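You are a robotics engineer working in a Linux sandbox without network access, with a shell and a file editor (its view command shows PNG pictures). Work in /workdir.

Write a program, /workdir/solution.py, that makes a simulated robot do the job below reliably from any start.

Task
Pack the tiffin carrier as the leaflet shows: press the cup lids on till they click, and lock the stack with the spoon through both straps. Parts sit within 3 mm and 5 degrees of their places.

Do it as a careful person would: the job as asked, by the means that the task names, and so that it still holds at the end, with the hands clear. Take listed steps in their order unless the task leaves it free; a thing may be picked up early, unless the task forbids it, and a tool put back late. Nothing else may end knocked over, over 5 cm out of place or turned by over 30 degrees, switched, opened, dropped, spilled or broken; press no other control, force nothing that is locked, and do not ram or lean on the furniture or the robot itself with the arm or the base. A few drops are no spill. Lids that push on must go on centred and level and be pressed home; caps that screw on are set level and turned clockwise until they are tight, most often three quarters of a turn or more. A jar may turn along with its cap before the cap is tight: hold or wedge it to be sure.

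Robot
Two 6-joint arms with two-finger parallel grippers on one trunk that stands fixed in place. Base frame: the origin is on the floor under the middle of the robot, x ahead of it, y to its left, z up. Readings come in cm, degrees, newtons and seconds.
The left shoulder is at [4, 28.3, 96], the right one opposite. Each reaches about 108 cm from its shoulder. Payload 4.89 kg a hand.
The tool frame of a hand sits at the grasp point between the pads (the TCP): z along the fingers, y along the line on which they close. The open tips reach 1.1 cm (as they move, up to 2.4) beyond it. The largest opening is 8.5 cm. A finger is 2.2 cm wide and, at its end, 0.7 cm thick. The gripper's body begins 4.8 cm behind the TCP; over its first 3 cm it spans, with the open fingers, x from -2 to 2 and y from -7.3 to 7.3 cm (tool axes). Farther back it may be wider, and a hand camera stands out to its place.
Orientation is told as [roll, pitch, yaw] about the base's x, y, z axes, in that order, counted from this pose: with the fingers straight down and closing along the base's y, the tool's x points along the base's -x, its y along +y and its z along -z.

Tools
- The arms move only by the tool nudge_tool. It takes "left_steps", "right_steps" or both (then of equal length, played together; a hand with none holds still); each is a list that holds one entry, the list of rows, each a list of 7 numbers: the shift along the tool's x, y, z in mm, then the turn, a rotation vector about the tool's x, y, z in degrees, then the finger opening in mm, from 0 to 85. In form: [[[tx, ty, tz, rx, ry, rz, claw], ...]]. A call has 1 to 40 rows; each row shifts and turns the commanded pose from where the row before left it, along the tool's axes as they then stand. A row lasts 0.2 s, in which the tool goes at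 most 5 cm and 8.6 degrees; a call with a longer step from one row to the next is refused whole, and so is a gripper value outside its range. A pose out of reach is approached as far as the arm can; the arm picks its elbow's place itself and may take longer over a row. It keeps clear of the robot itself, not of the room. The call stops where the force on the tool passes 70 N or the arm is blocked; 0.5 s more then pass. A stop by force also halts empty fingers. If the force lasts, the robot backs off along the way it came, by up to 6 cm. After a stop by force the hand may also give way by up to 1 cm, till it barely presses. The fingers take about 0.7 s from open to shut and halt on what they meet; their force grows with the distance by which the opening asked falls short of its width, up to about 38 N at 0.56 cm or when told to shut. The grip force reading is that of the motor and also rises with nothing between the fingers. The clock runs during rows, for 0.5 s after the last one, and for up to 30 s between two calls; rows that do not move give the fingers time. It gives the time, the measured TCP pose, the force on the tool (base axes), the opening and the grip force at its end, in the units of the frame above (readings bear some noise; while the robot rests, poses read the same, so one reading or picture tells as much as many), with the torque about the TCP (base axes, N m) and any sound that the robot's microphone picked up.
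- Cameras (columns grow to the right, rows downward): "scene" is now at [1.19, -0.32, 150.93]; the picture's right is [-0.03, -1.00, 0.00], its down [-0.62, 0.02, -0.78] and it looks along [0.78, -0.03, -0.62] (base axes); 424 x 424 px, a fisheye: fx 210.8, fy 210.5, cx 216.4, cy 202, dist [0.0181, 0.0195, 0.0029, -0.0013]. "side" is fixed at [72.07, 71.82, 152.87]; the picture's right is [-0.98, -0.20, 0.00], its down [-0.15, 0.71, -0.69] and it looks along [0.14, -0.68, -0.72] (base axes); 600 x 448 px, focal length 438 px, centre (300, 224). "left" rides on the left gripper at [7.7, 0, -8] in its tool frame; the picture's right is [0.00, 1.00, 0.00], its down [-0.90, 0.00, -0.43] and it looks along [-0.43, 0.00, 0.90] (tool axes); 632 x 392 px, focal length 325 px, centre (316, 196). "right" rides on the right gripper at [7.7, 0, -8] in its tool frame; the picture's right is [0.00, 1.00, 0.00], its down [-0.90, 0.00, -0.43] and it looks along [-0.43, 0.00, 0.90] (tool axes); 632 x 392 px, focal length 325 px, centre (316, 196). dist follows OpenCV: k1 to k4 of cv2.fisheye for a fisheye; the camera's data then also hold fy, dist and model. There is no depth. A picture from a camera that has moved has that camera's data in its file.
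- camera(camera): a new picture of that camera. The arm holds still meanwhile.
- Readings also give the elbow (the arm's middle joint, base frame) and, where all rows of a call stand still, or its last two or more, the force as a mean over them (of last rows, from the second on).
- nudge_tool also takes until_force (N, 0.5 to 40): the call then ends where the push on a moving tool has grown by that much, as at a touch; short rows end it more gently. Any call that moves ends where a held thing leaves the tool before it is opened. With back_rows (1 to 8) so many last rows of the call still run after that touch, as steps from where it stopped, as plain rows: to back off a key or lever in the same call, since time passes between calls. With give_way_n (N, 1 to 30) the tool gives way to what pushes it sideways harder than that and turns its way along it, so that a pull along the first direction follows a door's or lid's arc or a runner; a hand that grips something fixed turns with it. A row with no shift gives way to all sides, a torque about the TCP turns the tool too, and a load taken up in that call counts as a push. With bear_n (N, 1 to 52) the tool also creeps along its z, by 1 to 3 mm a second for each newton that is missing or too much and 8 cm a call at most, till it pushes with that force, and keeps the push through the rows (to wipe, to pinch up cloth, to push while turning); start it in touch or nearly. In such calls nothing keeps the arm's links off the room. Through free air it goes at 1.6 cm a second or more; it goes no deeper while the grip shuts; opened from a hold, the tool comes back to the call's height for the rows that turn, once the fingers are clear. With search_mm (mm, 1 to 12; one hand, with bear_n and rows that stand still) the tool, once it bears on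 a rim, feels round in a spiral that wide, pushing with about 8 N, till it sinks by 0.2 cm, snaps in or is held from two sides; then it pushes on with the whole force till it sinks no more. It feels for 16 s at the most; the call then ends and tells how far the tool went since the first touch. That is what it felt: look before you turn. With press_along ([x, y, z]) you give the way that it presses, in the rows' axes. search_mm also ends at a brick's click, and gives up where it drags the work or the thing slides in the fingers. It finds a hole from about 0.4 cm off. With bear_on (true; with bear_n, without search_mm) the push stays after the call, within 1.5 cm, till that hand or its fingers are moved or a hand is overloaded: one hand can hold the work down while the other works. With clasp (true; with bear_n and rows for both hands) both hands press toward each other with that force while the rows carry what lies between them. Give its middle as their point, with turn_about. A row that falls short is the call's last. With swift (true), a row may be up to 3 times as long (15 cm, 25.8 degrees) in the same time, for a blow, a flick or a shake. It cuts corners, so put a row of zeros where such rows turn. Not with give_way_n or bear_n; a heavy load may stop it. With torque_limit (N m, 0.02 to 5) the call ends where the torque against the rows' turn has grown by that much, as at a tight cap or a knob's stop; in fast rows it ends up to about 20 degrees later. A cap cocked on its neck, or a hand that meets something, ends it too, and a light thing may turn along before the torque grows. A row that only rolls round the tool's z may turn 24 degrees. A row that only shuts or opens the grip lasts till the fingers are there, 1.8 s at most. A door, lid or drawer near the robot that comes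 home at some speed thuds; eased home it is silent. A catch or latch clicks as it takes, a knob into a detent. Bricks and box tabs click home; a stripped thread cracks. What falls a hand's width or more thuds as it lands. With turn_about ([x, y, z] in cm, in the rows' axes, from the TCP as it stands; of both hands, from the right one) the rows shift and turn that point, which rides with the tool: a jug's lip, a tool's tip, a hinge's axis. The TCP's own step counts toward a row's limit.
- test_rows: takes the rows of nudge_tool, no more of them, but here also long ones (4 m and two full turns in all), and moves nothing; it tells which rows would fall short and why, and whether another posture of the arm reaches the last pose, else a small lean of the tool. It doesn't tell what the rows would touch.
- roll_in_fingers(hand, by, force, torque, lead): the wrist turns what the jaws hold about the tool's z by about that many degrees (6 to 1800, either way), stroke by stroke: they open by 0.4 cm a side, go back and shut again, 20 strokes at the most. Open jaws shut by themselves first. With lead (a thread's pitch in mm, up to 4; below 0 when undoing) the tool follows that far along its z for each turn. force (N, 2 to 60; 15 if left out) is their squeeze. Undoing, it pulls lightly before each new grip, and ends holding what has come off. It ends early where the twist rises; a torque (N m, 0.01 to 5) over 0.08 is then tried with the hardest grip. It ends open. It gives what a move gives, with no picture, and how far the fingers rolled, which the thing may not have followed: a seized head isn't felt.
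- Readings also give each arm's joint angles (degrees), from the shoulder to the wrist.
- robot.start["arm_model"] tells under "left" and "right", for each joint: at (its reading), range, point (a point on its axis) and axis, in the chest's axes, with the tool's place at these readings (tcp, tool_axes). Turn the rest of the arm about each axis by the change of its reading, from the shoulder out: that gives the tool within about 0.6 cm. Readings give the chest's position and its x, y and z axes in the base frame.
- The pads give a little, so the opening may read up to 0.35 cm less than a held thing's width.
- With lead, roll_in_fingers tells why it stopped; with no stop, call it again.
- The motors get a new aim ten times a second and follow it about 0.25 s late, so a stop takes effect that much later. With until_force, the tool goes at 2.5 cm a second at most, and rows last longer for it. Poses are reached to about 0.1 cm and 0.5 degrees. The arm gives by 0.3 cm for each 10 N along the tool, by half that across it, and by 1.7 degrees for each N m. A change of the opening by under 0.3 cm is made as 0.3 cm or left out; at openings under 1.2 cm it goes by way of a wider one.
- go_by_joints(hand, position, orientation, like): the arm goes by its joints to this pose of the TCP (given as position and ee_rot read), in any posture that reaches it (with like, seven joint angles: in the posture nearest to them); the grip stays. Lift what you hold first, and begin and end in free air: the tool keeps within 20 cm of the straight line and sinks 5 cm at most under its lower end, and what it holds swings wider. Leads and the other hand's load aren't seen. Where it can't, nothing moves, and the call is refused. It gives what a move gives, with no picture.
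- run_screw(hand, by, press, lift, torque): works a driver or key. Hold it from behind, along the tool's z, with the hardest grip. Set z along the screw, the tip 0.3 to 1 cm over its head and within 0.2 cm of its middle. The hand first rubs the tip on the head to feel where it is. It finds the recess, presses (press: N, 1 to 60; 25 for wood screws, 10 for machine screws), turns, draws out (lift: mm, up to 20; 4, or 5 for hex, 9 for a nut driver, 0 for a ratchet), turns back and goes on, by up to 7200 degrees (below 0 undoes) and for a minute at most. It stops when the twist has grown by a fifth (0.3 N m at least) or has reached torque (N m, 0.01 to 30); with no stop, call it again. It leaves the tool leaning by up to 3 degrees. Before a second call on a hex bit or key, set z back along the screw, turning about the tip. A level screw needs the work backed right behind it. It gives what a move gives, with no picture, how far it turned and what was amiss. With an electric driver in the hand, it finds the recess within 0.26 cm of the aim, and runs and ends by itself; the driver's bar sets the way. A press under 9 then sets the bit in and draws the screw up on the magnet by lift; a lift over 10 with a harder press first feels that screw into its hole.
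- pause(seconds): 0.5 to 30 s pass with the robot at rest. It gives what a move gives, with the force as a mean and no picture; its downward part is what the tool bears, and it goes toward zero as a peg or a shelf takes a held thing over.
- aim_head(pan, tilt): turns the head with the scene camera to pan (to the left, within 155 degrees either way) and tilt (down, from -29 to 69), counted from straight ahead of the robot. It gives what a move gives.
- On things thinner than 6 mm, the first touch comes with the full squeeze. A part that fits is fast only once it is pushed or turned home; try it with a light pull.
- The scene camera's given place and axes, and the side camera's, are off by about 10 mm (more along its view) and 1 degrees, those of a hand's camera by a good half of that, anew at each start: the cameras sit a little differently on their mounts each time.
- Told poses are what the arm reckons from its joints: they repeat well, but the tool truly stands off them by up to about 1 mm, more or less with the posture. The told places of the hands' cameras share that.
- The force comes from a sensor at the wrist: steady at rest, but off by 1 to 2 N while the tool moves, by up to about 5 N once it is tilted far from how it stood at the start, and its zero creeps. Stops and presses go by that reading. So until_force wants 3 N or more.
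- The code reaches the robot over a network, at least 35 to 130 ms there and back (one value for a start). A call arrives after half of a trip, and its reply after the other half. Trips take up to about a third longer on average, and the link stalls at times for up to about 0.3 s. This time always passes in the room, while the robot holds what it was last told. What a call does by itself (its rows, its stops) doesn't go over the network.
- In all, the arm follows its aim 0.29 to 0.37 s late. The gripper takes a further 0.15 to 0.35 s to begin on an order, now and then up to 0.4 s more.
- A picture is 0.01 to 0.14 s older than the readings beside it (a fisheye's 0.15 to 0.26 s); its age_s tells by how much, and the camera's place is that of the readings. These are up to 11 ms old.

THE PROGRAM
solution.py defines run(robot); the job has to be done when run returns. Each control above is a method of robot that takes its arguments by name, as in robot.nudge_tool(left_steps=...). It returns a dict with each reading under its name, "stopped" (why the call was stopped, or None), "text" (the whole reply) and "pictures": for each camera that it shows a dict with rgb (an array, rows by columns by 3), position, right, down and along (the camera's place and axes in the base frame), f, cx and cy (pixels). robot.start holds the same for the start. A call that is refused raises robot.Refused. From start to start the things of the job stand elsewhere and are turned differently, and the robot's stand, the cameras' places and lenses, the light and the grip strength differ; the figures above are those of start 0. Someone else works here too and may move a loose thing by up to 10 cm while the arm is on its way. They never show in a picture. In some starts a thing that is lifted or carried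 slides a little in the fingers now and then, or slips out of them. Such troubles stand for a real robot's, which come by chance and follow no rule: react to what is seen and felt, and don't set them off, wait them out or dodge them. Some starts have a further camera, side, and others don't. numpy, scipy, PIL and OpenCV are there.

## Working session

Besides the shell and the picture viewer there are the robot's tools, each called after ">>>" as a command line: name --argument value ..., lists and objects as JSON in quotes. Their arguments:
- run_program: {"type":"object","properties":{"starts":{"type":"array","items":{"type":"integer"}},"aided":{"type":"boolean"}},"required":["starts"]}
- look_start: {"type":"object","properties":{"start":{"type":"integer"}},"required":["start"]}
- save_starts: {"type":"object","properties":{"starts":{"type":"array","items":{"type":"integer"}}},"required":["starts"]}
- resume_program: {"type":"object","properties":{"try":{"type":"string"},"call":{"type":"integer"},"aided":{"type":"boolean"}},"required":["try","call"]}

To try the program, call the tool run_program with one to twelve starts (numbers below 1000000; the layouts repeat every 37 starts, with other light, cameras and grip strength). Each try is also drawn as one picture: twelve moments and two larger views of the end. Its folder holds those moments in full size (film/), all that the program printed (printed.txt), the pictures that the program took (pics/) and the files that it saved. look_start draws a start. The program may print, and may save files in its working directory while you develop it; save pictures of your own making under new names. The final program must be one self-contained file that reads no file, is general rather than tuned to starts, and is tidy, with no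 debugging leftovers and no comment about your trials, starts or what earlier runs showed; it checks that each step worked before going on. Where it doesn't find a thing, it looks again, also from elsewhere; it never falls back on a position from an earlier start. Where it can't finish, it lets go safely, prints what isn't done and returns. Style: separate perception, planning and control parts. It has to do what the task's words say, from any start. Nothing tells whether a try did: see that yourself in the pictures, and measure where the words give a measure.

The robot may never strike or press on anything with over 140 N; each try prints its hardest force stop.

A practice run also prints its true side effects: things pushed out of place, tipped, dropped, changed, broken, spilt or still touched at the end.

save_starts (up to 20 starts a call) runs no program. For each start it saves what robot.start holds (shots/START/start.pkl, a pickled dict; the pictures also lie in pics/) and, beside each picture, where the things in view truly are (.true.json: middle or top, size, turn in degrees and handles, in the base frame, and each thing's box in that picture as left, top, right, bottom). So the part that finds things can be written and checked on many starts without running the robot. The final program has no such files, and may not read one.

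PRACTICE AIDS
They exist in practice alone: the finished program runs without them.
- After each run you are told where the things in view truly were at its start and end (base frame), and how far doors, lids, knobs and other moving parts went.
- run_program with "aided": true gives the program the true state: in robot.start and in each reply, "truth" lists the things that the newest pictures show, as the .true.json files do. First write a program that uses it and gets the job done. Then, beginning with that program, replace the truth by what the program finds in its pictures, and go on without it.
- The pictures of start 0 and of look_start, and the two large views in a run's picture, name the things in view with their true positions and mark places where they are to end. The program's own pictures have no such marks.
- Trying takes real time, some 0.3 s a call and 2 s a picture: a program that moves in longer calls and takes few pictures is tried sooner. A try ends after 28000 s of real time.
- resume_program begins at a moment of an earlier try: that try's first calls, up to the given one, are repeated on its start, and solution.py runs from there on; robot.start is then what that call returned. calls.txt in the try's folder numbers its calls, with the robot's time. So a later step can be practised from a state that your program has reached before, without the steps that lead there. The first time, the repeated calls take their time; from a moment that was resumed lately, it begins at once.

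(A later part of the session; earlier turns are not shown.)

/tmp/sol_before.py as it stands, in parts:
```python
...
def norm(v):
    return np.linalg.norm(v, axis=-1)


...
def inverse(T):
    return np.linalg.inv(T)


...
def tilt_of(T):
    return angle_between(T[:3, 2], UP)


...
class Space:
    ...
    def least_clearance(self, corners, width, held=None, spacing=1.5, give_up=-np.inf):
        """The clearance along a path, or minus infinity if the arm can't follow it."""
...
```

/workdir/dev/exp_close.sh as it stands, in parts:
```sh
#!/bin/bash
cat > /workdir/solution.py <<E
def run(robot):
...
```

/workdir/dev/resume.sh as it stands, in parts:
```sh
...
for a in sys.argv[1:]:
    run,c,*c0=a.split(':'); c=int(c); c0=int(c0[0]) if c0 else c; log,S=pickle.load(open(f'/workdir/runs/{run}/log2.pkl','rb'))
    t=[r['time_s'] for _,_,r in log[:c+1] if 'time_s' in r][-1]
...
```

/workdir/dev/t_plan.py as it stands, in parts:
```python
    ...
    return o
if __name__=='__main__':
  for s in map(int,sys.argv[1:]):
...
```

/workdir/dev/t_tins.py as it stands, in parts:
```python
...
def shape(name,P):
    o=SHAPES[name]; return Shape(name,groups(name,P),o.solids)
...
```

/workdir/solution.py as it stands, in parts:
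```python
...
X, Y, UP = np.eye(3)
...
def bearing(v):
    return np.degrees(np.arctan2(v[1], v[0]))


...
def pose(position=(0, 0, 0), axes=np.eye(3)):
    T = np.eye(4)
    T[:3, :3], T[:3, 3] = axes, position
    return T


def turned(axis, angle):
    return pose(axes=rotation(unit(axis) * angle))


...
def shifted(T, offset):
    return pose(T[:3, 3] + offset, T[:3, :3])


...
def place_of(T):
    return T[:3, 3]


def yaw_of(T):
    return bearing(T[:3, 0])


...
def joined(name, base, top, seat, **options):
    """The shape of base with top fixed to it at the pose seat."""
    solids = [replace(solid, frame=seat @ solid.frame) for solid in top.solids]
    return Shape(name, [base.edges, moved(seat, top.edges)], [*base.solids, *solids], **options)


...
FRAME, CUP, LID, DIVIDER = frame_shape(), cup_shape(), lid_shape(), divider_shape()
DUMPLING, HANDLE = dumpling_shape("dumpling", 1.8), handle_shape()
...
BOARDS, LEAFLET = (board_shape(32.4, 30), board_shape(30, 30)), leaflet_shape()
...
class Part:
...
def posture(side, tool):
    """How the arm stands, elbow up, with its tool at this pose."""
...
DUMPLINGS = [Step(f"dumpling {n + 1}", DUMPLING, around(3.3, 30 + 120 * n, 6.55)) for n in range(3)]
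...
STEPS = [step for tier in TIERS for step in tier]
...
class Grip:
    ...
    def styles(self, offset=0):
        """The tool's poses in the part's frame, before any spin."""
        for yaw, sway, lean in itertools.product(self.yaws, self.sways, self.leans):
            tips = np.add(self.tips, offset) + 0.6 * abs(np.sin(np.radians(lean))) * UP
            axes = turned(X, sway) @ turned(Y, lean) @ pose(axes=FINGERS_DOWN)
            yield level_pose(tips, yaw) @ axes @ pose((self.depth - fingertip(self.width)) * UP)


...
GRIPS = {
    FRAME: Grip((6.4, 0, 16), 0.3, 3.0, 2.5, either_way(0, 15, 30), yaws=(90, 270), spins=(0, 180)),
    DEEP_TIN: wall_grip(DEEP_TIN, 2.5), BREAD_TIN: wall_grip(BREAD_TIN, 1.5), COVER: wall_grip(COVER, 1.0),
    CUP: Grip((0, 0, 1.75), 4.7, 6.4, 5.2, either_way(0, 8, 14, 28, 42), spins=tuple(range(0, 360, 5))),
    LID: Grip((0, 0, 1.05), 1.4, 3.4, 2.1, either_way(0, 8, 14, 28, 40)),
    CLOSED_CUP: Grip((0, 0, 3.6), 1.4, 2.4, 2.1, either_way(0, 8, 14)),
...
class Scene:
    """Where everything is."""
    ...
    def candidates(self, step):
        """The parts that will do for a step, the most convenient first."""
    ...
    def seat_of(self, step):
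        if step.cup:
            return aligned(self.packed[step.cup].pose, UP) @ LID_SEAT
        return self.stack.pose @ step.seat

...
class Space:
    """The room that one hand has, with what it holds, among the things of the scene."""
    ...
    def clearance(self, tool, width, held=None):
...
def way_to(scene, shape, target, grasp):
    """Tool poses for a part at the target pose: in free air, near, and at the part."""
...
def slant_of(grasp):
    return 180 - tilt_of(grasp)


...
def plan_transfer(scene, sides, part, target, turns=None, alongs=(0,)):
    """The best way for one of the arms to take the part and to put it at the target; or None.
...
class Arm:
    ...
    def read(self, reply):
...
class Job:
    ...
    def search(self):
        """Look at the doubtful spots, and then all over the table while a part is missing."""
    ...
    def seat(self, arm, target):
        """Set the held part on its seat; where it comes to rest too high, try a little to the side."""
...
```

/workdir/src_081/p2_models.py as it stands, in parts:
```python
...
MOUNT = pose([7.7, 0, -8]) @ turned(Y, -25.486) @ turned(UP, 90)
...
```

```bash
cd /workdir; ls -d runs/*start{29,66,103,140,177} 2>/dev/null; ls runs/080_start177; grep -n -A14 "PICK dumpling" runs/080_start177/out.txt | cut -c1-170 | tail -50; cat dev/t_plan.py | head -40; cat dev/rec.py | head -50; grep -n -B1 -A22 "^def finger_boxes" src/p2_models.py; grep -n -A14 "^def tin\|^DEEP_TIN" src/p2_models.py
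```

```text
runs/047_start29
runs/051_start103
runs/067_start140
runs/078_start177
runs/079_start177
runs/080_start177
calls.txt
film
film.png
log2.pkl
out.txt
pics
printed.txt
solution.py
122:[412] PICK dumpling [ 85.86 -15.96  75.6 ] right slant 12 merit 0.36 t=794 sim=942
123-[417]    follow 2 True dumpling s0.62 tilt 0.0/0 err [-0.03  0.06  0.  ] raw s0.71 z 75.73 t 0.0
124-[430]    held dumpling s0.47 tilt 0.2/0 err [-0.09  0.13  0.02] moved [ 0.  0. -0. -0. -0.  0.]
125-[430]    stack 1 stack s0.55 tilt 0.0/0 err [-0.08  0.07  0.24] yaw -0.1
126-[434]    held dumpling s0.53 tilt 0.4/1 err [-0.13  0.11 -0.  ] moved [-0. -0. -0. -0.  0.  0.]
127-[434]    stack 2 stack s0.53 tilt 0.0/0 err [-0.07  0.06  0.13] yaw -0.0
128-[437]    lowered -0.05 miss [-0.04 -0.01 -0.05] F [-0.56  0.28 -0.26] w 3.63
129-[447]    stack 3 stack s0.51 tilt 0.0/0 err [-0.05  0.04  0.13] yaw -0.1
130-[447]   SEAT divider s0.50 off [-0.01 -0.02  0.03] tilt 1.0 yaw 0.8 misfit 0.24 true [ 0.03 -0.03  0.  ] 0
131-[447]   SEAT dumpling 1 s0.58 off [ 0.02 -0.   -0.  ] tilt 0.0 yaw -0.0 misfit 0.08 true [ 0.04 -0.05 -0.1 ] 0
132-[447]   stock
133:[447] PICK dumpling [ 85.87 -29.54  75.6 ] right slant 12 merit 0.41 t=857 sim=1011
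134-[452]    follow 2 True dumpling s0.59 tilt 0.0/0 err [0.   0.06 0.  ] raw s0.60 z 75.63 t 0.0
135-[466]    held dumpling s0.52 tilt 0.3/1 err [-0.    0.04  0.04] moved [ 0. -0. -0.  0. -0. -0.]
136-[466]    stack 1 stack s0.54 tilt 0.0/0 err [-0.07  0.03  0.16] yaw -0.1
137-[470]    held dumpling s0.53 tilt 0.4/1 err [-0.04  0.05  0.07] moved [ 0.  0.  0.  0.  0. -0.]
138-[470]    stack 2 stack s0.53 tilt 0.0/0 err [-0.07  0.03  0.12] yaw -0.1
139-[473]    lowered -0.03 miss [-0.01  0.04 -0.03] F [-0.16 -0.19 -1.37] w 3.63
140-[483]    stack 3 stack s0.52 tilt 0.0/0 err [-0.06  0.03  0.17] yaw -0.2
141-[483]   SEAT divider s0.53 off [ 0.02 -0.01  0.08] tilt 0.5 yaw 0.9 misfit 0.25 true [ 0.03 -0.03  0.  ] 0
142-[483]   SEAT dumpling 1 s0.55 off [0.02 0.01 0.  ] tilt 0.0 yaw -0.0 misfit 0.09 true [ 0.04 -0.05 -0.1 ] 0
143-[483]   SEAT dumpling 2 s0.57 off [ 0.03 -0.02  0.  ] tilt 0.0 yaw 0.0 misfit 0.12 true [ 0.06  0.05 -0.1 ] 0
144-[483]   stock
145:[483] PICK dumpling [ 96.71 -39.32  75.6 ] right slant 12 merit 1.26 t=941 sim=1084
146-[488]    follow 2 True dumpling s0.54 tilt 0.0/0 err [-0.    0.04 -0.  ] raw s0.54 z 75.57 t 0.0
147-[500]    held dumpling s0.57 tilt 0.3/0 err [-0.02  0.07  0.14] moved [-0. -0. -0. -0. -0. -0.]
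148-[503]    lowered 0.03 miss [0.05 0.05 0.03] F [-0.59  0.29  0.07] w 3.55
149-Setback: the dumpling had to be put where it can be gripped.
150-[514]    stack 3 stack s0.51 tilt 0.0/0 err [-0.06  0.04  0.16] yaw -0.2
151-[514]   SEAT divider s0.52 off [ 0.   -0.03  0.07] tilt 0.7 yaw 0.9 misfit 0.24 true [ 0.03 -0.03  0.  ] 0
152-[514]   SEAT dumpling 1 s0.56 off [0.02 0.   0.  ] tilt 0.0 yaw -0.0 misfit 0.06 true [ 0.04 -0.05 -0.1 ] 0
153-[514]   SEAT dumpling 2 s0.59 off [ 0.03 -0.03  0.  ] tilt 0.0 yaw 0.0 misfit 0.13 true [ 0.06  0.05 -0.1 ] 0
154-[514] look over [ 91.84 -40.26  87.95] []
155-[524]    now missing [] dumpling s0.66 tilt 0.0/0 err [-0.05  0.06  0.  ]
156-[524]   stock
157:[524] PICK dumpling [ 93.45 -40.44  75.6 ] right slant 3 merit 0.29 t=996 sim=1160
158-[529]    follow 2 True dumpling s0.67 tilt 0.0/0 err [-0.05  0.02  0.  ] raw s0.69 z 75.65 t 0.0
159-[543]    held dumpling s0.54 tilt 0.3/0 err [ 0.07 -0.   -0.  ] moved [-0. -0.  0.  0.  0.  0.]
160-[543]    stack 1 stack s0.52 tilt 0.0/0 err [-0.04  0.04  0.17] yaw -0.2
161-[547]    held dumpling s0.47 tilt 0.1/0 err [ 0.01 -0.01  0.05] moved [-0. -0. -0.  0.  0. -0.]
162-[547]    stack 2 stack s0.54 tilt 0.0/0 err [-0.05  0.03  0.15] yaw -0.2
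163-[550]    lowered -0.02 miss [ 0.03  0.04 -0.02] F [-0.5   0.42 -0.69] w 3.55
164-[560]    stack 3 stack s0.52 tilt 0.0/0 err [-0.07  0.06  0.18] yaw 0.0
165-[560]   SEAT divider s0.52 off [ 0.05 -0.07  0.08] tilt 1.3 yaw 0.8 misfit 0.34 true [ 0.03 -0.03  0.  ] 0
166-[560]   SEAT dumpling 1 s0.57 off [ 0.03 -0.01  0.  ] tilt 0.0 yaw -0.0 misfit 0.10 true [ 0.04 -0.05 -0.1 ] 0
167-[560]   SEAT dumpling 2 s0.60 off [ 0.04 -0.01  0.  ] tilt 0.0 yaw 0.0 misfit 0.13 true [-0.04 -0.05 -0.1 ] 0
168-[560]   SEAT dumpling 3 s0.52 off [-0.02  0.    0.  ] tilt 0.0 yaw 0.0 misfit 0.07 true [-0.  -0.1 -0.1] 0
169-[560]   stock
170-[560]   stock
171-[560] PICK flatbread tin [95.06 46.92 75.44] left slant 0 merit 1.65 t=1046 sim=1233
exec(open('/workdir/dev/data.py').read())
from tools_summ import things
def true_scene(s):
    d=pickle.load(open(f'/workdir/shots/{s}/start.pkl','rb')); B=find_boards([p for k,p in d['pictures'].items() if k!='side'])
    P=[true_part(t) for t in things(s)]; sp=[p for p in P if p.shape is SPOON][0]
    B[0].pose=level_pose([*(sp.pose@turned(UP,90)@pose([-13.83,-3.5,0]))[:2,3],74],yaw_of(sp.pose)+90)
    sc=Scene(B); sc.loose=P
    for p in P:
        if 10<p.tilt<70:
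            b=min(B,key=lambda b:norm(b.place-p.centre)); l=apply(inverse(b.pose),p.centre)[:2]; k=np.argmax(abs(l)/b.shape.surface[:,:2].max(0))
            out=b.pose[:3,k]*np.sign(l[k]); p.pose=pose(p.centre)@turned(np.cross(UP,out),p.tilt)@pose(-p.centre)@p.pose
            p.pose=shifted(p.pose,(74-p.surface[:,2].min())*UP)
    return sc
def say(plan): return 'NONE' if plan is None else f'{plan.side[0]}{slant_of(plan.grasp):.0f}/{plan.merit:.1f}'
def shift(sc,sides,p,spots):
    for spot in spots:
        plan=plan_transfer(sc,sides,p,spot)
        if plan: p.pose=spot@turned(UP,plan.turn); return say(plan)
    return 'NONE'
def play(sc,sides):
    o=[]; fr=sc.candidates(FOOTING)[0]; spots=free_spots(sc,fr,sc.site)
    if not spots:
        q=min((p for p in sc.loose if p is not fr),key=lambda part:norm(part.surface-place_of(sc.site)).min()); o.append('room:'+shift(sc,sides,q,free_spots(sc,q,q.pose))); spots=free_spots(sc,fr,sc.site)
    o.append('fr:'+shift(sc,sides,fr,spots)); sc.remove(fr); sc.stack=Part(FRAME,level_pose(fr.place,yaw_of(sc.site))); sc.done.append(FOOTING)
    for tier in TIERS:
        for st in tier:
            if st is FOOTING or not any(p.shape is st.shape for p in sc.loose): continue
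            tg=sc.seat_of(st)@pose(LINED_UP*X*(st is LOCK)) if not st.cup or st.cup in sc.packed else None
            if tg is None: continue
            pre=''
            for k in range(2):
                plans=((p,plan_transfer(sc,sides,p,tg)) for p in sc.candidates(st)); p,plan=next(((p,q) for p,q in plans if q),(sc.candidates(st)[0],None))
                if plan or k: break
                pre='['+shift(sc,sides,p,free_spots(sc,p,p.pose))+']'
            if pre or not plan or plan.merit<.15 or slant_of(plan.grasp)>15 and st is not LOCK: o.append(st.shape.name[:5]+':'+pre+say(plan))
            sc.remove(p); p.pose=tg
            if st.cup: sc.done.append(st); sc.packed[st.cup].shape=CLOSED_CUP
            elif st is LOCK:
                p.shape=THREADED_SPOON; p.pose=sc.seat_of(st)@pose(1.8*X); sc.packed[st]=p; o.append('home:'+say(plan_transfer(sc,sides,p,sc.seat_of(st))))
            else: sc.packed[st]=p
class Rec:
    """dev only: records every call"""
    def __init__(s,robot):
        s._r=robot; s.start=robot.start; s.Refused=robot.Refused; s.log=[('start',{},robot.start)]
    def __getattr__(s,n):
        f=getattr(s._r,n)
        def g(**kw):
            r=f(**kw); s.log.append((n,kw,r)); return r
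        return g
    def save(s,name='log.pkl'):
        import pickle
        pickle.dump(s.log,open(name,'wb'))
314-
315:def finger_boxes(width):
316-    """Boxes round the finger on the +y side: half its size in x, then its span in y and z."""
317-    inner, tip, share = width / 2, fingertip(width), width / WIDE_OPEN
318-    knee_y, knee_z = 6.3 + share, -6.35 - 2.4 * share
319-    boxes = [(half, inner, inner + thickness, tip - far, tip - near) for half, thickness, near, far in (
320-        (1.1, 0.73, 0, 3.8), (0.7, 1.28, 0.65, 4.6), (1.25, 1.05, 3.82, 5.8), (1.25, 1.33, 4.1, 5.8),
321-        (1.2, 2.85, 4.4, 5.8), (1.2, 3.1, 4.7, 5.8))]
322-    boxes += [(1.6, 0, max(inner + 0.9, 1.6), -8.5, tip - 5.7), (1.95, 0, max(inner, 2.0), -8.5, -5.2)]
323-    for k in range(3):
324-        boxes.append((1.25 + 0.05 * k, 0, np.interp(k + 1, (0, 3), (inner + 3.1, knee_y)),
325-                      knee_z - 1.2, np.interp(k, (0, 3), (tip - 4.9, knee_z + 0.9))))
326-    return [((-x, y0, z0), (x, y1, z1)) for x, y0, y1, z0, z1 in boxes]
327-
328-
329-@functools.cache
330-def hand_boxes(width):
331-    """Low and high corners of boxes round the +y half of the hand, with its camera and wrist."""
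332-    body = [((-3, 0, -10), (3, 3.8, -5.2)), ((-3.8, 0, -22), (3.8, 2.2, -9)),
333-            ((-2.2, 0, -22), (2.2, 3.8, -9)), ((-3.1, 0, -22), (3.1, 3.1, -9)),
334-            ((6.6, 0, -12), (9.5, 1.5, -8.8)), ((3, 0, -13.2), (7, 1, -10.5)),
335-            ((-5.5, 0, -12.5), (-3, 1.65, -8.6))]
336-    return np.moveaxis(np.array(finger_boxes(width) + body, float), 1, 0)
337-
137:def tin_shape(name, height, floor):
138-    """An open tin with a rounded rim; floor is the radius and height of what is seen inside it."""
139-    edges = [bead(5.96, height - 0.14, 0.15), circle(*floor), circle(6.08, 0.5),
140-             outline(0.5 * UP, (height - 0.3) * UP, 6.08)]
141-    solids = [Ring(5.8, 6.1, 0.5, height - 0.14), Ring(5.9, 6.02, 0.5, height), Ring(0, 5.8, 0, floor[1])]
142-    return Shape(name, edges, solids, leans=[15], patch=circle(3, floor[1]), food=floor[1] > 1, least_score=0.45)
143-
144-
145-def cup_shape():
146-    edges = [circle(2.35, 3), circle(2.04, 3), circle(2.35, 0), outline(0 * UP, 3 * UP, 2.35)]
147-    return Shape("cup", edges, [Ring(2.04, 2.35, 0, 3), Ring(0, 2.04, 0, 1.8)], leans=[25, 38],
148-                 patch=circle(0.8, 1.9), food=True, least_score=0.42)
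149-
150-
151-def lid_shape():
--
246:DEEP_TIN = tin_shape("deep tin", 6.0, (5.7, 0.45))
247-BREAD_TIN = tin_shape("flatbread tin", 3.6, (5.56, 1.1))
248-COVER = tin_shape("cover", 2.0, (5.7, 0.45))
249-LID_SEAT = pose(2.55 * UP)
250-CLOSED_CUP = joined("closed cup", CUP, LID, LID_SEAT)
251-CUP_EDGES = [circle(2.35, 3), circle(2.04, 3), circle(2.04, 1.8), circle(2.35, 0.2), circle(2.15, 0),
252-             outline(0.2 * UP, 3 * UP, 2.35)]
253-LYING_CUP = fallen("lying cup", CUP, 90, CUP_EDGES, period=360)
254-UPTURNED_CUP = fallen("upturned cup", CUP, 180, CUP_EDGES, leans=[25], patch=circle(0.8, 3.1))
255-UPTURNED_LID = fallen("upturned lid", LID, 180, [circle(2.46, 0.5), circle(1.8, 0), LID.edges],
256-                      leans=[20, 37, 55], patch=circle(1.0, 2.3), least_score=0.53)
257-HANDLE_EDGES = [
258-    *(polyline([(-7.4, -1.7, z), (-7.4, 1.7, z), (7.4, 1.7, z), (7.4, -1.7, z)]) for z in (-0.05, 0.42)),
259-    *(outline((4.55 * x, 1.32 * y, 0.5), (4.07 * x, 1.16 * y, 4.0), 0.18) for x in (-1, 1) for y in (-1, 1)),
260-    outline((-3, 0, 4.7), (3, 0, 4.7), 0.75)]
```

```bash
cd /workdir; cat dev/data.py | head -30; grep -h "PICK" runs/0{72,73,74,75,76,77,78,80}_*/out.txt 2>/dev/null | python3 -c "
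import sys,re,collections
D=collections.defaultdict(list)
for l in sys.stdin:
    m=re.search(r'PICK (.*?) \[.*slant (\d+) merit (\S+)',l)
    D[m[1]].append(float(m[3]))
import numpy as np
for k,v in D.items(): v=np.sort(v); print(k,len(v),v[:14],np.median(v))
"
cat > dev/t_214.py <<'E'
import pickle,sys,time
exec(open('/workdir/solution.py').read())
np.set_printoptions(precision=2,suppress=True,linewidth=200)
_SHAPES={v.name:v for v in list(globals().values()) if isinstance(v,Shape)}
def load(run,call):
    log,S=pickle.load(open(f'/workdir/runs/{run}/log2.pkl','rb')); d=[s[1] for s in S if s[0]==call][-1]
    ST={s.name:s for s in STEPS}; P=lambda t:Part(_SHAPES[t[0]],np.array(t[1]),t[2],t[3])
    sc=Scene([Part(b,np.array(T)) for b,T in zip(BOARDS,d['boards'])]); sc.loose=[P(t) for t in d['loose']]
    sc.done=[ST[n] for n in d['done']]; sc.packed={ST[n]:P(t) for n,t in d['packed'].items()}
    sc.stack=Part(FRAME,np.array(d['stack']))
    for s in sc.done[1:]:
        if s.shape.radius>6: sc.stack.shape=joined('stack',sc.stack.shape,s.shape,s.seat,period=180,rests=[0],doubts=FRAME.doubts,least_score=FRAME.least_score)
    return sc
if __name__=='__main__':
    sc=load('080_start177',483); print(sc.stack.place,yaw_of(sc.stack.pose))
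    st=DUMPLINGS[2]; p=sc.candidates(st)[0]; seat=sc.seat_of(st); sp=Space(sc,'right',without=p)
    P0=p.pose.copy()
    for dx in (0,-.1,-.2,-.4):
        p.pose=shifted(P0,dx*X); plan=plan_transfer(sc,['right','left'],p,seat)
        if plan:
            T=seat@turned(UP,plan.turn)@plan.grasp
            print(dx,plan.side,plan.merit,slant_of(plan.grasp),'y',T[:3,1],'z',T[:3,2],'clear',[round(sp.clearance(T,w),2) for w in (3.6,4.3)],place_of(plan.grasp))
        else: print(dx,None)
    for lean in (0,3,-3,12,-12,16,-16):
        g=replace(GRIPS[DUMPLING],leans=(lean,)); style=next(g.styles())
        row=[]
        for spin in range(0,360,10):
            T=seat@turned(UP,spin)@style; c=sp.clearance(T,4.3)
            if c>-.15: row.append(f'{bearing(T[:3,0]):.0f}:{c:.2f}'+('*' if posture('right',way_to(sc,DUMPLING,seat,turned(UP,spin)@style)[0]).strain>-.3 else ''))
        print(lean,row)
E
python3 dev/t_214.py
```

```text
import sys,pickle,time,glob,re; sys.path.insert(0,'/workdir')
import numpy as np
for f in ('p1_geometry','p2_models','p3_perception','p4_planning'): exec(compile(open(f'/workdir/src/{f}.py').read(),f,'exec'))
np.set_printoptions(precision=2,suppress=True,linewidth=200)
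SH={'tiffin frame':FRAME,'locking spoon':SPOON,'relish cup lid':LID,'tiffin cover':COVER,'tiffin divider':DIVIDER,'fried dumpling':DUMPLING,'deep tiffin tin':DEEP_TIN,'flatbread tin':BREAD_TIN,'relish cup':CUP,'tiffin handle':HANDLE}
def true_part(t):
    s=SH[t['name']]; c=np.array(t['centre'],float); c[2]-=t['size'][2]/2
    if s is SPOON: c[2]+=.5
    if s is DIVIDER: c=c-1.35*heading(t['yaw']+90)
    p=Part(s,level_pose(c,t['yaw'])); p.tilt=t['tilt']; p.centre=np.array(t['centre']); return p
def load(run):
    log=pickle.load(open(run+'/log.pkl','rb')); lens={'left':Lens(),'right':Lens()}; V={'left':[],'right':[]}; T={}; last=log[0][2]
    for i,(n,kw,r) in enumerate(log):
        if 'right_position' in r: last=r
        for t in r.get('truth') or []: T[(t['name'],tuple(t['centre']))]=t
        if n=='camera' and kw['camera'] in V:
            k=kw['camera']; v=View(r['pictures'][k],lens[k],last[k+'_gripper_width']); v.index=i; v.truth=r.get('truth'); V[k].append(v)
    return log,V,[true_part(t) for t in T.values()]
def draw(view,parts,scale=1,box=None,others=True,gain=None):
    im=view.rgb[:,:,::-1]; 
    x0,y0,x1,y1=box or (0,0,632,392)
    im=cv2.warpAffine(im,np.float32([[scale,0,(-x0+.5)*scale-.5],[0,scale,(-y0+.5)*scale-.5]]),(int((x1-x0)*scale),int((y1-y0)*scale)),flags=cv2.INTER_CUBIC)
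    im=np.uint8(np.clip(im/(gain or np.percentile(im,99.5)),0,1)**.8*255).copy()
    for p in parts:
        ch=visible_samples(p,view,[q for q in parts if q is not p] if others else [])
        P=edge_points(moved(p.pose,p.shape.edges[ch]),place_of(view.camera))
        for u,v in (view.project(P)-[x0,y0]+.5)*scale-.5: cv2.circle(im,(int(round(u)),int(round(v))),1 if scale>2 else 0,(0,255,0),-1)
    return im
def crop(view,part,parts=None,size=240):
    uv=view.project(apply(part.pose,part.shape.surface)); c=(uv.max(0)+uv.min(0))/2; h=(uv.max(0)-uv.min(0)).max()*.56
rolled dumpling 6 [0.91 0.92 0.92 1.16 1.47 1.47] 1.04
dumpling 146 [0.   0.04 0.04 0.04 0.21 0.22 0.27 0.29 0.29 0.29 0.3  0.3  0.3  0.3 ] 0.37
frame 59 [1.41 1.42 1.44 1.49 1.49 1.51 1.52 1.53 1.53 1.53 1.53 1.53 1.53 1.53] 1.65
deep tin 101 [1.3  1.5  1.5  1.51 1.51 1.55 1.55 1.57 1.57 1.57 1.58 1.58 1.6  1.6 ] 1.67
cup 152 [0.04 0.05 0.05 0.31 0.32 0.33 0.33 0.34 0.34 0.34 0.35 0.38 0.49 0.49] 0.73
lid 162 [0.11 0.14 0.18 0.19 0.24 0.27 0.57 0.61 0.63 0.63 0.64 0.64 0.65 0.65] 0.78
divider 87 [0.61 1.36 1.37 1.38 1.57 1.58 1.59 1.6  1.62 1.64 1.65 1.65 1.66 1.66] 1.68
flatbread tin 53 [1.51 1.56 1.57 1.57 1.59 1.59 1.59 1.59 1.6  1.6  1.63 1.63 1.63 1.65] 1.68
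cover 58 [1.03 1.03 1.03 1.03 1.03 1.04 1.05 1.05 1.06 1.06 1.06 1.06 1.06 1.11] 1.2
handle 61 [1.47 1.47 1.53 1.53 1.53 1.53 1.53 1.55 1.55 1.55 1.56 1.56 1.58 1.58] 1.65
spoon 60 [0.01 0.01 0.04 0.05 0.05 0.17 0.31 0.39 0.41 0.41 0.41 0.41 0.41 0.42] 0.775
threaded spoon 42 [1.38 1.38 1.38 1.38 1.38 1.38 1.38 1.38 1.38 1.38 1.38 1.38 1.38 1.38] 1.38
lying handle 9 [0.29 0.31 0.33 0.48 0.53 0.63 0.72 0.74 1.27] 0.53
upturned lid 53 [-0.2  -0.09 -0.07 -0.06 -0.06 -0.05  0.77  0.84  0.85  0.86  0.88  0.89
  0.89  0.89] 0.92
[75.54  1.53 74.  ] -90.20715644278698
0 None
-0.1 None
-0.2 None
-0.4 None
0 ['180:0.06', '-0:0.06']
3 ['180:0.09', '-0:0.02', '10:-0.13']
-3 ['180:0.02', '-170:-0.13', '-0:0.09']
12 []
-12 []
16 []
-16 []
```

```bash
cd /workdir; cat > dev/t_214b.py <<'E'
__name__='x'; exec(open('/workdir/dev/t_214.py').read())
import json
sc=load('080_start177',483)
st=DUMPLINGS[2]; p=sc.candidates(st)[0]; seat=sc.seat_of(st); sp=Space(sc,'right',without=p)
def parts(T,w):
    out=[]
    for q in sc.parts(p):
        if norm(q.place-sc.stack.place)<12:
            sp.points=q.surface; out.append(f'{q.shape.name[:4]}:{sp.clearance(T,w):.2f}')
    sp.points=np.vstack([q.surface for q in sc.parts(p)]); return ' '.join(out)
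for up in (0,.2,.4):
  for lean in (0,3,12,-12,16,-16):
    g=replace(GRIPS[DUMPLING],leans=(lean,)); style=next(g.styles(up*UP))
    row=[]
    for spin in range(0,360,10):
        way=way_to(sc,DUMPLING,seat,turned(UP,spin)@style); T=way[2]; c=sp.least_clearance(way,4.3); c0=sp.clearance(T,4.3)
        if c0>-.3: row.append(f'{bearing(T[:3,0]):.0f}:{c0:.2f}/{c:.2f}')
    print(up,lean,row)
for f in ('555_right','592_right','629_right'):
    j=json.load(open(f'/workdir/runs/082_start214/pics/{f}.json')); C=pose(j['position'],np.array([j['right'],j['down'],j['along']]).T); T=C@inverse(MOUNT)
    print(f,place_of(T),'x',T[:3,0],'z',T[:3,2],bearing(T[:3,0]),180-tilt_of(T))
E
python3 dev/t_214b.py; grep -n "^DUMPLING\|^def dumpling" -A10 src/p2_models.py | head -50
```

```text
168:def dumpling_shape(name, middle, **options):
169-    """A ball with its middle at this height."""
170-    edges = [edge(np.tile(middle * UP, (40, 1)), heading(np.arange(40) * 9.0), 2.0)]
171-    solids = [Ring(0, radius, middle - half, middle + half)
172-              for radius, half in ((0.7, 1.8), (1.5, 1.15), (1.85, 0.5))]
173-    return Shape(name, edges, solids, patch=circle(0.7, middle + 1.2), food=True, **options)
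174-
175-
176-def frame_shape():
177-    edges = [circle(6.27, 0.95), circle(5.82, 0.95), circle(6.25, 0)]
178-    solids = [Ring(0, 6.25, 0, 0.4), Ring(5.82, 6.25, 0, 0.95)]
--
244:DUMPLING, HANDLE = dumpling_shape("dumpling", 1.8), handle_shape()
245-SPOON, THREADED_SPOON = spoon_shape("spoon", 0.58), spoon_shape("threaded spoon", 0.45)
246-DEEP_TIN = tin_shape("deep tin", 6.0, (5.7, 0.45))
247-BREAD_TIN = tin_shape("flatbread tin", 3.6, (5.56, 1.1))
248-COVER = tin_shape("cover", 2.0, (5.7, 0.45))
249-LID_SEAT = pose(2.55 * UP)
250-CLOSED_CUP = joined("closed cup", CUP, LID, LID_SEAT)
251-CUP_EDGES = [circle(2.35, 3), circle(2.04, 3), circle(2.04, 1.8), circle(2.35, 0.2), circle(2.15, 0),
252-             outline(0.2 * UP, 3 * UP, 2.35)]
253-LYING_CUP = fallen("lying cup", CUP, 90, CUP_EDGES, period=360)
254-UPTURNED_CUP = fallen("upturned cup", CUP, 180, CUP_EDGES, leans=[25], patch=circle(0.8, 3.1))
--
266:DUMPLING_PROFILE = [1.9, 2.05, 2.1, 2.11, 2.09, 2.04, 2.0, 1.98, 2.0, 2.0, 1.99, 1.95, 1.9]
267-BOARDS, LEAFLET = (board_shape(32.4, 30), board_shape(30, 30)), leaflet_shape()
268-
269-
270-@dataclass(eq=False)
271-class Part:
272-    shape: Shape
273-    pose: np.ndarray
274-    score: float = 0.0  # how well the pictures bore this pose out, from 0 to 1
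275-    redness: float = 0.0  # of a cup's relish
276-    examined: bool = False  # whether a dumpling has been seen from close byTraceback (most recent call last):
  File "/workdir/dev/t_214b.py", line 1, in <module>
    __name__='x'; exec(open('/workdir/dev/t_214.py').read())
                  ~~~~^^^^^^^^^^^^^^^^^^^^^^^^^^^^^^^^^^^^^^
  File "<string>", line 2, in <module>
  File "<string>", line 1039, in <module>
    return _process_class(cls, init, repr, eq, order, unsafe_hash,
                          frozen, match_args, kw_only, slots,
                          weakref_slot)
    and _is_type(type, cls, dataclasses, dataclasses.KW_ONLY,
        ~~~~~~~~^^^^^^^^^^^^^^^^^^^^^^^^^^^^^^^^^^^^^^^^^^^^^
                 _is_kw_only))):
                 ^^^^^^^^^^^^
    ns = sys.modules.get(cls.__module__).__dict__
         ^^^^^^^^^^^^^^^^^^^^^^^^^^^^^^^^^^^^^^^^
AttributeError: 'NoneType' object has no attribute '__dict__'. Did you mean: '__dir__'?
```

```bash
cd /workdir; sed -i "s/^__name__='x'; exec(open('\/workdir\/dev\/t_214.py').read())/exec(open('\/workdir\/dev\/t_214.py').read().split('if __name__')[0])/" dev/t_214b.py; python3 dev/t_214b.py
```

```text
0 0 ['160:-0.24/-0.24', '170:-0.17/-0.17', '180:0.06/0.06', '-170:-0.17/-0.17', '-160:-0.18/-0.18', '-20:-0.24/-0.24', '-10:-0.17/-0.17', '-0:0.06/0.06', '10:-0.17/-0.17', '20:-0.18/-0.18']
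0 3 ['150:-0.27/-0.27', '160:-0.16/-0.16', '170:-0.25/-0.25', '180:0.09/0.09', '-170:-0.25/-0.25', '-160:-0.16/-0.16', '-150:-0.27/-0.27', '-20:-0.26/-0.26', '-10:-0.21/-0.21', '-0:0.02/0.02', '10:-0.13/-0.13', '20:-0.26/-0.26']
0 12 ['140:-0.27/-0.27', '150:-0.25/-0.25', '160:-0.24/-0.24', '170:-0.25/-0.25', '-170:-0.25/-0.25', '-160:-0.25/-0.25', '-150:-0.26/-0.26', '-140:-0.19/-0.26']
0 -12 ['-40:-0.27/-0.27', '-30:-0.25/-0.25', '-20:-0.24/-0.24', '-10:-0.25/-0.25', '10:-0.25/-0.25', '20:-0.25/-0.25', '30:-0.26/-0.26', '40:-0.19/-0.26']
0 16 ['150:-0.24/-0.24', '160:-0.27/-0.27', '-160:-0.28/-0.28', '-150:-0.27/-0.27']
0 -16 ['-30:-0.24/-0.24', '-20:-0.27/-0.27', '20:-0.28/-0.28', '30:-0.27/-0.27']
0.2 0 ['150:-0.29/-0.29', '160:-0.18/-0.18', '170:-0.17/-0.17', '180:0.17/0.17', '-170:-0.17/-0.17', '-160:-0.18/-0.18', '-30:-0.29/-0.29', '-20:-0.18/-0.18', '-10:-0.17/-0.17', '-0:0.17/0.17', '10:-0.17/-0.17', '20:-0.18/-0.18']
0.2 3 ['140:-0.26/-0.36', '150:-0.19/-0.20', '160:-0.15/-0.15', '170:-0.25/-0.25', '180:0.28/0.28', '-170:-0.25/-0.25', '-160:-0.15/-0.15', '-150:-0.12/-0.20', '-140:-0.26/-0.36', '-20:-0.21/-0.21', '-10:-0.07/-0.07', '-0:0.06/0.06', '10:-0.09/-0.09', '20:-0.21/-0.21']
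0.2 12 ['140:-0.26/-0.26', '150:-0.12/-0.12', '160:-0.18/-0.18', '170:-0.25/-0.25', '-170:-0.25/-0.25', '-160:-0.15/-0.15', '-150:-0.10/-0.10', '-140:-0.19/-0.26']
0.2 -12 ['-40:-0.26/-0.26', '-30:-0.12/-0.12', '-20:-0.18/-0.18', '-10:-0.25/-0.25', '10:-0.25/-0.25', '20:-0.15/-0.15', '30:-0.10/-0.10', '40:-0.19/-0.26']
0.2 16 ['150:-0.16/-0.16', '160:-0.23/-0.23', '-160:-0.19/-0.19', '-150:-0.15/-0.15']
0.2 -16 ['-30:-0.16/-0.16', '-20:-0.23/-0.23', '20:-0.19/-0.19', '30:-0.15/-0.15', '50:-0.29/-0.46']
0.4 0 ['150:-0.29/-0.29', '160:-0.15/-0.15', '170:-0.17/-0.17', '180:0.24/0.24', '-170:-0.17/-0.17', '-160:-0.15/-0.15', '-150:-0.29/-0.29', '-30:-0.29/-0.29', '-20:-0.15/-0.15', '-10:-0.17/-0.17', '-0:0.24/0.24', '10:-0.17/-0.17', '20:-0.15/-0.15', '30:-0.29/-0.29']
0.4 3 ['140:-0.27/-0.38', '150:-0.12/-0.21', '160:-0.15/-0.15', '170:-0.25/-0.25', '180:0.31/0.31', '-170:-0.25/-0.25', '-160:-0.15/-0.15', '-150:-0.10/-0.21', '-140:-0.26/-0.38', '-30:-0.29/-0.29', '-20:-0.15/-0.15', '-10:-0.01/-0.01', '-0:0.08/0.08', '10:-0.09/-0.09', '20:-0.15/-0.15', '30:-0.29/-0.29']
0.4 12 ['140:-0.26/-0.26', '150:-0.12/-0.12', '160:-0.14/-0.14', '170:-0.25/-0.25', '-170:-0.25/-0.25', '-160:-0.10/-0.10', '-150:-0.05/-0.06', '-140:-0.19/-0.26', '-10:-0.28/-0.28', '-0:-0.22/-0.22', '10:-0.27/-0.27']
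0.4 -12 ['170:-0.28/-0.28', '180:-0.22/-0.22', '-170:-0.27/-0.27', '-40:-0.26/-0.26', '-30:-0.12/-0.12', '-20:-0.14/-0.14', '-10:-0.25/-0.25', '10:-0.25/-0.25', '20:-0.10/-0.10', '30:-0.05/-0.06', '40:-0.19/-0.26']
0.4 16 ['150:-0.12/-0.12', '160:-0.18/-0.18', '-160:-0.15/-0.15', '-150:-0.09/-0.09']
0.4 -16 ['-30:-0.12/-0.12', '-20:-0.18/-0.18', '20:-0.15/-0.15', '30:-0.09/-0.09']
555_right [76.92 -0.86 87.38] x [-0.5   0.84 -0.21] z [ 0.11 -0.18 -0.98] 120.695610092433 12.057554827483898
592_right [76.85  3.98 87.3 ] x [-0.48 -0.85 -0.21] z [ 0.11  0.18 -0.98] -119.68619240473025 11.97718818340664
629_right [72.55  1.25 87.71] x [-0.85  0.48  0.21] z [-0.18  0.1  -0.98] 150.503967882103 11.932896805403743
```

```bash
cd /workdir; sed -n 1,215p src/p3_perception.py; grep -n -A12 "^def joined" src/p2_models.py; sed -n 268,312p src/p2_models.py
```

```text
# ======================================================================================
# Perception
# ======================================================================================

def told_pose(picture):
    axes = np.array([picture[key] for key in ("right", "down", "along")]).T
    return pose(picture["position"], Rotation.from_matrix(axes).as_matrix())


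class Lens:
    """Where a hand's camera sits on the hand."""

    def __init__(self):
        self.told_mount, self.count = MOUNT, 0  # as the robot tells it, averaged over the pictures
        self.correction = np.eye(4)  # from MOUNT to where it truly is

    def note(self, picture, tool):
        self.count += 1
        self.told_mount = between(self.told_mount, inverse(tool) @ told_pose(picture), 1 / self.count)


class View:
    """A picture of a hand's camera, with its edges."""

    def __init__(self, picture, lens, width):
        self.told, self.lens, self.width = told_pose(picture), lens, width
        self.held = None  # the part between the fingers, which hides what is behind it
        self.rgb = np.float32(picture["rgb"])
        self.focal = picture["f"]
        self.centre = np.array([picture["cx"], picture["cy"]]) - 0.5
        self.gradient = gradient_tensor(self.rgb)
        self.mask_fingers()

    @property
    def tool(self):
        return self.told @ inverse(self.lens.told_mount)

    @property
    def camera(self):
        return self.tool @ MOUNT @ self.lens.correction

    def cast(self):
        """The colour that grey has in this picture, as the fingers show it."""
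        fingers = self.rgb[cv2.dilate(self.free, np.ones((25, 25), np.uint8)) == 0] + 4
        return np.median(fingers / fingers[:, 1:2], axis=0)

    def pixels(self, local):
        return self.centre + self.focal * local[..., :2] / np.maximum(local[..., 2:], 0.5)

    def project(self, points):
        return self.pixels(apply(inverse(self.camera), points))

    def mask_fingers(self):
        free = np.ones(self.rgb.shape[:2], np.uint8)
        for (low, high), sign in itertools.product(finger_boxes(self.width), (-1, 1)):
            corners = np.maximum(grid(*zip(low, high)).reshape(-1, 3), [-9, self.width / 2, -9]) * [1, sign, 1]
            hull = cv2.convexHull(np.int32(self.project(apply(self.tool, corners))))
            cv2.fillConvexPoly(free, hull, 0)
        self.free = cv2.erode(free, np.ones((7, 7), np.uint8), borderValue=0)

    def shows(self, points, blockers=()):
        """Which of the points are in the picture, with nothing in front of them."""
        local = apply(inverse(self.camera), points)
        seen = (local[:, 2] > 2) & (sample(self.free, self.pixels(local)[None], cv2.INTER_NEAREST)[0] > 0)
        eye = place_of(self.camera)
        sight = unit(points.mean(0) - eye)
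        spread = norm(points - points.mean(0)).max()
        for part in blockers:
            if norm(np.cross(part.middle - eye, sight)) < part.shape.size + spread:
                seen &= ~part.hides(eye, points)
        return seen


def sample(image, pixels, interpolation=cv2.INTER_LINEAR):
    return cv2.remap(image, np.float32(pixels), None, interpolation)


def gradient_tensor(rgb):
    """Squared colour gradient (xx, xy, yy), scaled so that 1 is a faint but real edge."""
    smooth = cv2.GaussianBlur(np.sqrt(rgb + 10), (0, 0), 0.8)
    gx, gy = (cv2.Scharr(smooth, cv2.CV_32F, *order) / 32 for order in ((1, 0), (0, 1)))
    tensor = np.stack([(gx * gx).sum(2), (gx * gy).sum(2), (gy * gy).sum(2)], -1)
    grain = np.median(tensor[::3, ::3, 0] + tensor[::3, ::3, 2])
    return tensor / np.float32(6 * grain + (0.008 * smooth.mean()) ** 2)


def edge_points(samples, eye):
    """Where the samples of an edge are when they are seen from the eye."""
    points, directions, radii = samples[:, :3], samples[:, 3:6], samples[:, 6:]
    towards = eye - points
    towards = towards - directions * (towards * directions).sum(1, keepdims=True)
    sine = np.minimum(radii / (norm(towards)[:, None] + 1e-9), 0.99)
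    towards = unit(towards)
    return points + radii * (sine * towards + np.sqrt(1 - sine ** 2) * np.cross(directions, towards))


@dataclass
class Matches:
    """Edge samples, each with the edge in the picture that lies nearest to it."""
    points: np.ndarray
    slopes: np.ndarray  # pixels across the edge for each cm that the point moves
    offsets: np.ndarray  # pixels to the picture's edge
    weights: np.ndarray
    quality: np.ndarray

    def jacobian(self, T):
        """How the offsets shrink with a shift along and a turn about the axes of T."""
        slopes = self.slopes @ T[:3, :3]
        return np.hstack([slopes, np.radians(np.cross(apply(inverse(T), self.points), slopes))])


def match_edges(view, samples, slack):
    """Search across each sample, about as far as slack (cm), for an edge that runs its way."""
    camera = view.camera
    points = edge_points(samples, place_of(camera))
    local = apply(inverse(camera), points)
    scale = view.focal / np.maximum(local[:, 2], 2)
    normals = unit(np.cross(local, samples[:, 3:6] @ camera[:3, :3])[:, :2])
    spread = np.maximum(slack * scale, 1.0)[:, None]
    reach = int(min(2.5 * spread.max(), 45)) + 2
    across = np.arange(-reach, reach + 1.0)
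    tensor = sample(view.gradient, view.pixels(local)[:, None] + across[:, None] * normals[:, None])
    nx, ny = normals[:, :1], normals[:, 1:]
    energy = nx * nx * tensor[..., 0] + 2 * nx * ny * tensor[..., 1] + ny * ny * tensor[..., 2]
    strength = np.sqrt(np.maximum(energy, 0))
    before, here, after = strength[:, :-2], strength[:, 1:-1], strength[:, 2:]
    parallel = np.clip(4 * (energy / (tensor[..., 0] + tensor[..., 2] + 1e-6))[:, 1:-1] - 2.8, 0, 1)
    evidence = (here >= before) * (here > after) * parallel * here ** 2 / (here ** 2 + 1)
    offsets = across[1:-1] + np.clip((after - before) / (4 * here - 2 * before - 2 * after + 1e-6), -1, 1)
    weights = evidence * np.exp(-0.5 * (offsets / spread) ** 2)
    offsets = (weights * offsets).sum(1) / (weights.sum(1) + 1e-9)
    quality = weights.max(1)
    depthwise = -(normals * local[:, :2]).sum(1) / np.maximum(local[:, 2], 2)
    slopes = scale[:, None] * np.column_stack([normals, depthwise]) @ camera[:3, :3].T
    return Matches(points, slopes, offsets, quality / (4 * spread[:, 0] ** 2), quality)


def visible_samples(part, view, others=()):
    """Which samples of a part's edges the view shows."""
    samples = moved(part.pose, part.shape.edges)
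    eye = place_of(view.camera)
    points = edge_points(samples, eye)
    end_on = norm(np.cross(unit(points - eye), samples[:, 3:6])) < 0.25
    return view.shows(points, [part, *others, *filter(None, [view.held])]) & ~end_on


def leeway(shape, across=2.0, height=2.0, tilt=20.0, yaw=20.0):
    """How far a fit may stray from its first guess, along and about the part's own axes."""
    roll = 0.01 if shape in (THREADED_SPOON, LYING_CUP) else tilt
    return np.array([across, across, height, roll, tilt, yaw if shape.period else 0.01])


def fit(part, views, freedom, others=(), slack=0.4, pivot=np.eye(4)):
    """The part at the pose near its present one that best suits the edges in the views.

    The freedom counts along and about the axes of pivot, a pose in the part's own frame.
    """
    part = replace(part)
    guess, stiffness = part.pose @ pivot, np.diag(np.asarray(freedom, float) ** -2)
    schedule = np.geomspace(slack, 0.06, 4 + int(2 * np.log2(slack / 0.06)))
    for round_, spread in enumerate(schedule):
        if round_ in (0, len(schedule) // 2):
            seen = [(view, visible_samples(part, view, others)) for view in views]
            seen = [(view, chosen) for view, chosen in seen if chosen.sum() >= 8]
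        samples, here = moved(part.pose, part.shape.edges), part.pose @ pivot
        matches = [match_edges(view, samples[chosen], spread) for view, chosen in seen]
        normal, pull = stiffness.copy(), stiffness @ step_of(inverse(here) @ guess)
        for match in matches:
            J = match.jacobian(here)
            weighted = J.T * match.weights * max(1.0, spread / 0.1) ** 2
            normal += weighted @ J
            pull += weighted @ match.offsets
        part.pose = nudged(here, np.linalg.solve(normal, pull)) @ inverse(pivot)
    count = sum(len(match.quality) for match in matches)
    part.score = sum(match.quality.sum() for match in matches) / (count + 10)
    return part


def distance_between(a, b):
    """The farthest that a point of one pose of a part is from the same point of another."""
    return norm(a.surface - b.surface).max()


def settled(part, heights):
    """The part laid level at one of these heights, if it lies nearly so; else None."""
    levels = [replace(part, pose=shifted(aligned(part.pose, UP), (z - part.place[2]) * UP)) for z in heights]
    tolerance = 0.8 if part.shape.kind is DUMPLING else 0.45  # its soft outline tells its height less well
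    return next((level for level in levels if distance_between(level, part) < tolerance), None)


def seen_in_hand(held, view):
    """The held part as the view shows it. It may have swung between the pads, or slid down."""
    pads = pose((fingertip(view.width) - 0.5) * UP)

    def tried(freedom, swing=0.0, slide=0.0):
        in_tool = pads @ pose(slide * UP) @ turned(Y, swing) @ inverse(pads) @ held.pose
        return fit(replace(held, pose=view.tool @ in_tool), [view], freedom,
                   slack=0.3, pivot=inverse(in_tool) @ pads)

    def loosely(swing, slide):
        return tried([0.4, 0.1, 0.6 if slide else 0.001, 2.0, 5.0, 3.0], swing, slide)

    unmoved = replace(held, pose=view.tool @ held.pose)
    if held.shape.kind is DUMPLING:  # too round to be measured from one side; the score tells whether it is there
        return replace(unmoved, score=max(loosely(0, slide).score for slide in (0, 0.5)))
    slim = held.shape is SPOON  # so that a small swing or slide can't be told from none
    slides = (0,) if slim else (0, 0.5, 1.0)
    steady = tried([0.3, 0.1, 0.001, 0.01, 0.01, 3.0])
    slid = max((loosely(0, slide) for slide in slides), key=lambda part: part.score)
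    if slid.score < 0.45:
        others = [loosely(swing, slide) for slide in slides for swing in range(-30, 31, 6)]
        slid = max([slid, *others], key=lambda part: part.score + 0.1 * (part is slid))
223:def joined(name, base, top, seat, **options):
224-    """The shape of base with top fixed to it at the pose seat."""
225-    solids = [replace(solid, frame=seat @ solid.frame) for solid in top.solids]
226-    return Shape(name, [base.edges, moved(seat, top.edges)], [*base.solids, *solids], **options)
227-
228-
229-def resting(shape, T):
230-    """T, shifted so that the shape stands centred on the origin with its lowest point there."""
231-    points = apply(T, shape.surface)
232-    low, high = points.min(0), points.max(0)
233-    return shifted(T, -np.append((low + high)[:2] / 2, low[2]))
234-
235-


@dataclass(eq=False)
class Part:
    shape: Shape
    pose: np.ndarray
    score: float = 0.0  # how well the pictures bore this pose out, from 0 to 1
    redness: float = 0.0  # of a cup's relish
    examined: bool = False  # whether a dumpling has been seen from close by

    @property
    def place(self):
        return place_of(self.pose)

    @property
    def middle(self):
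        return apply(self.pose, self.shape.height / 2 * UP)

    @property
    def surface(self):
        return apply(self.pose, self.shape.surface)

    def hides(self, eye, points):
        back = inverse(self.pose)
        eye, points = apply(back, eye), apply(back, points)
        return np.any([solid.hides(eye, points) for solid in self.shape.solids], axis=0)


# The robot. MOUNT is the pose of a hand's camera in the tool frame.

ARM_BASE = {"left": np.array([6.0, 42.0, 96.0]), "right": np.array([6.0, -42.0, 96.0])}
MOUNT = pose([7.7, 0, -8]) @ turned(Y, -25.486) @ turned(UP, 90)
WIDE_OPEN = 8.5
SHORTEST_REACH, LONGEST_REACH, WIDEST_ROLL, WRIST_RADIUS = 24.0, 79.3, 168, 7.0


def fingertip(width):
    """How far the fingertips reach beyond the TCP at this opening."""
    return np.sqrt(5.75 ** 2 - (width / 2 - 0.57) ** 2) - 3.3


def finger_ends(width):
    """Points just inside the ends of both fingers."""
    middle = width / 2 + 0.36
    return grid(steps(-0.9, 0.9, 0.45), [-middle, middle], [fingertip(width) - 0.15]).reshape(-1, 3)
```

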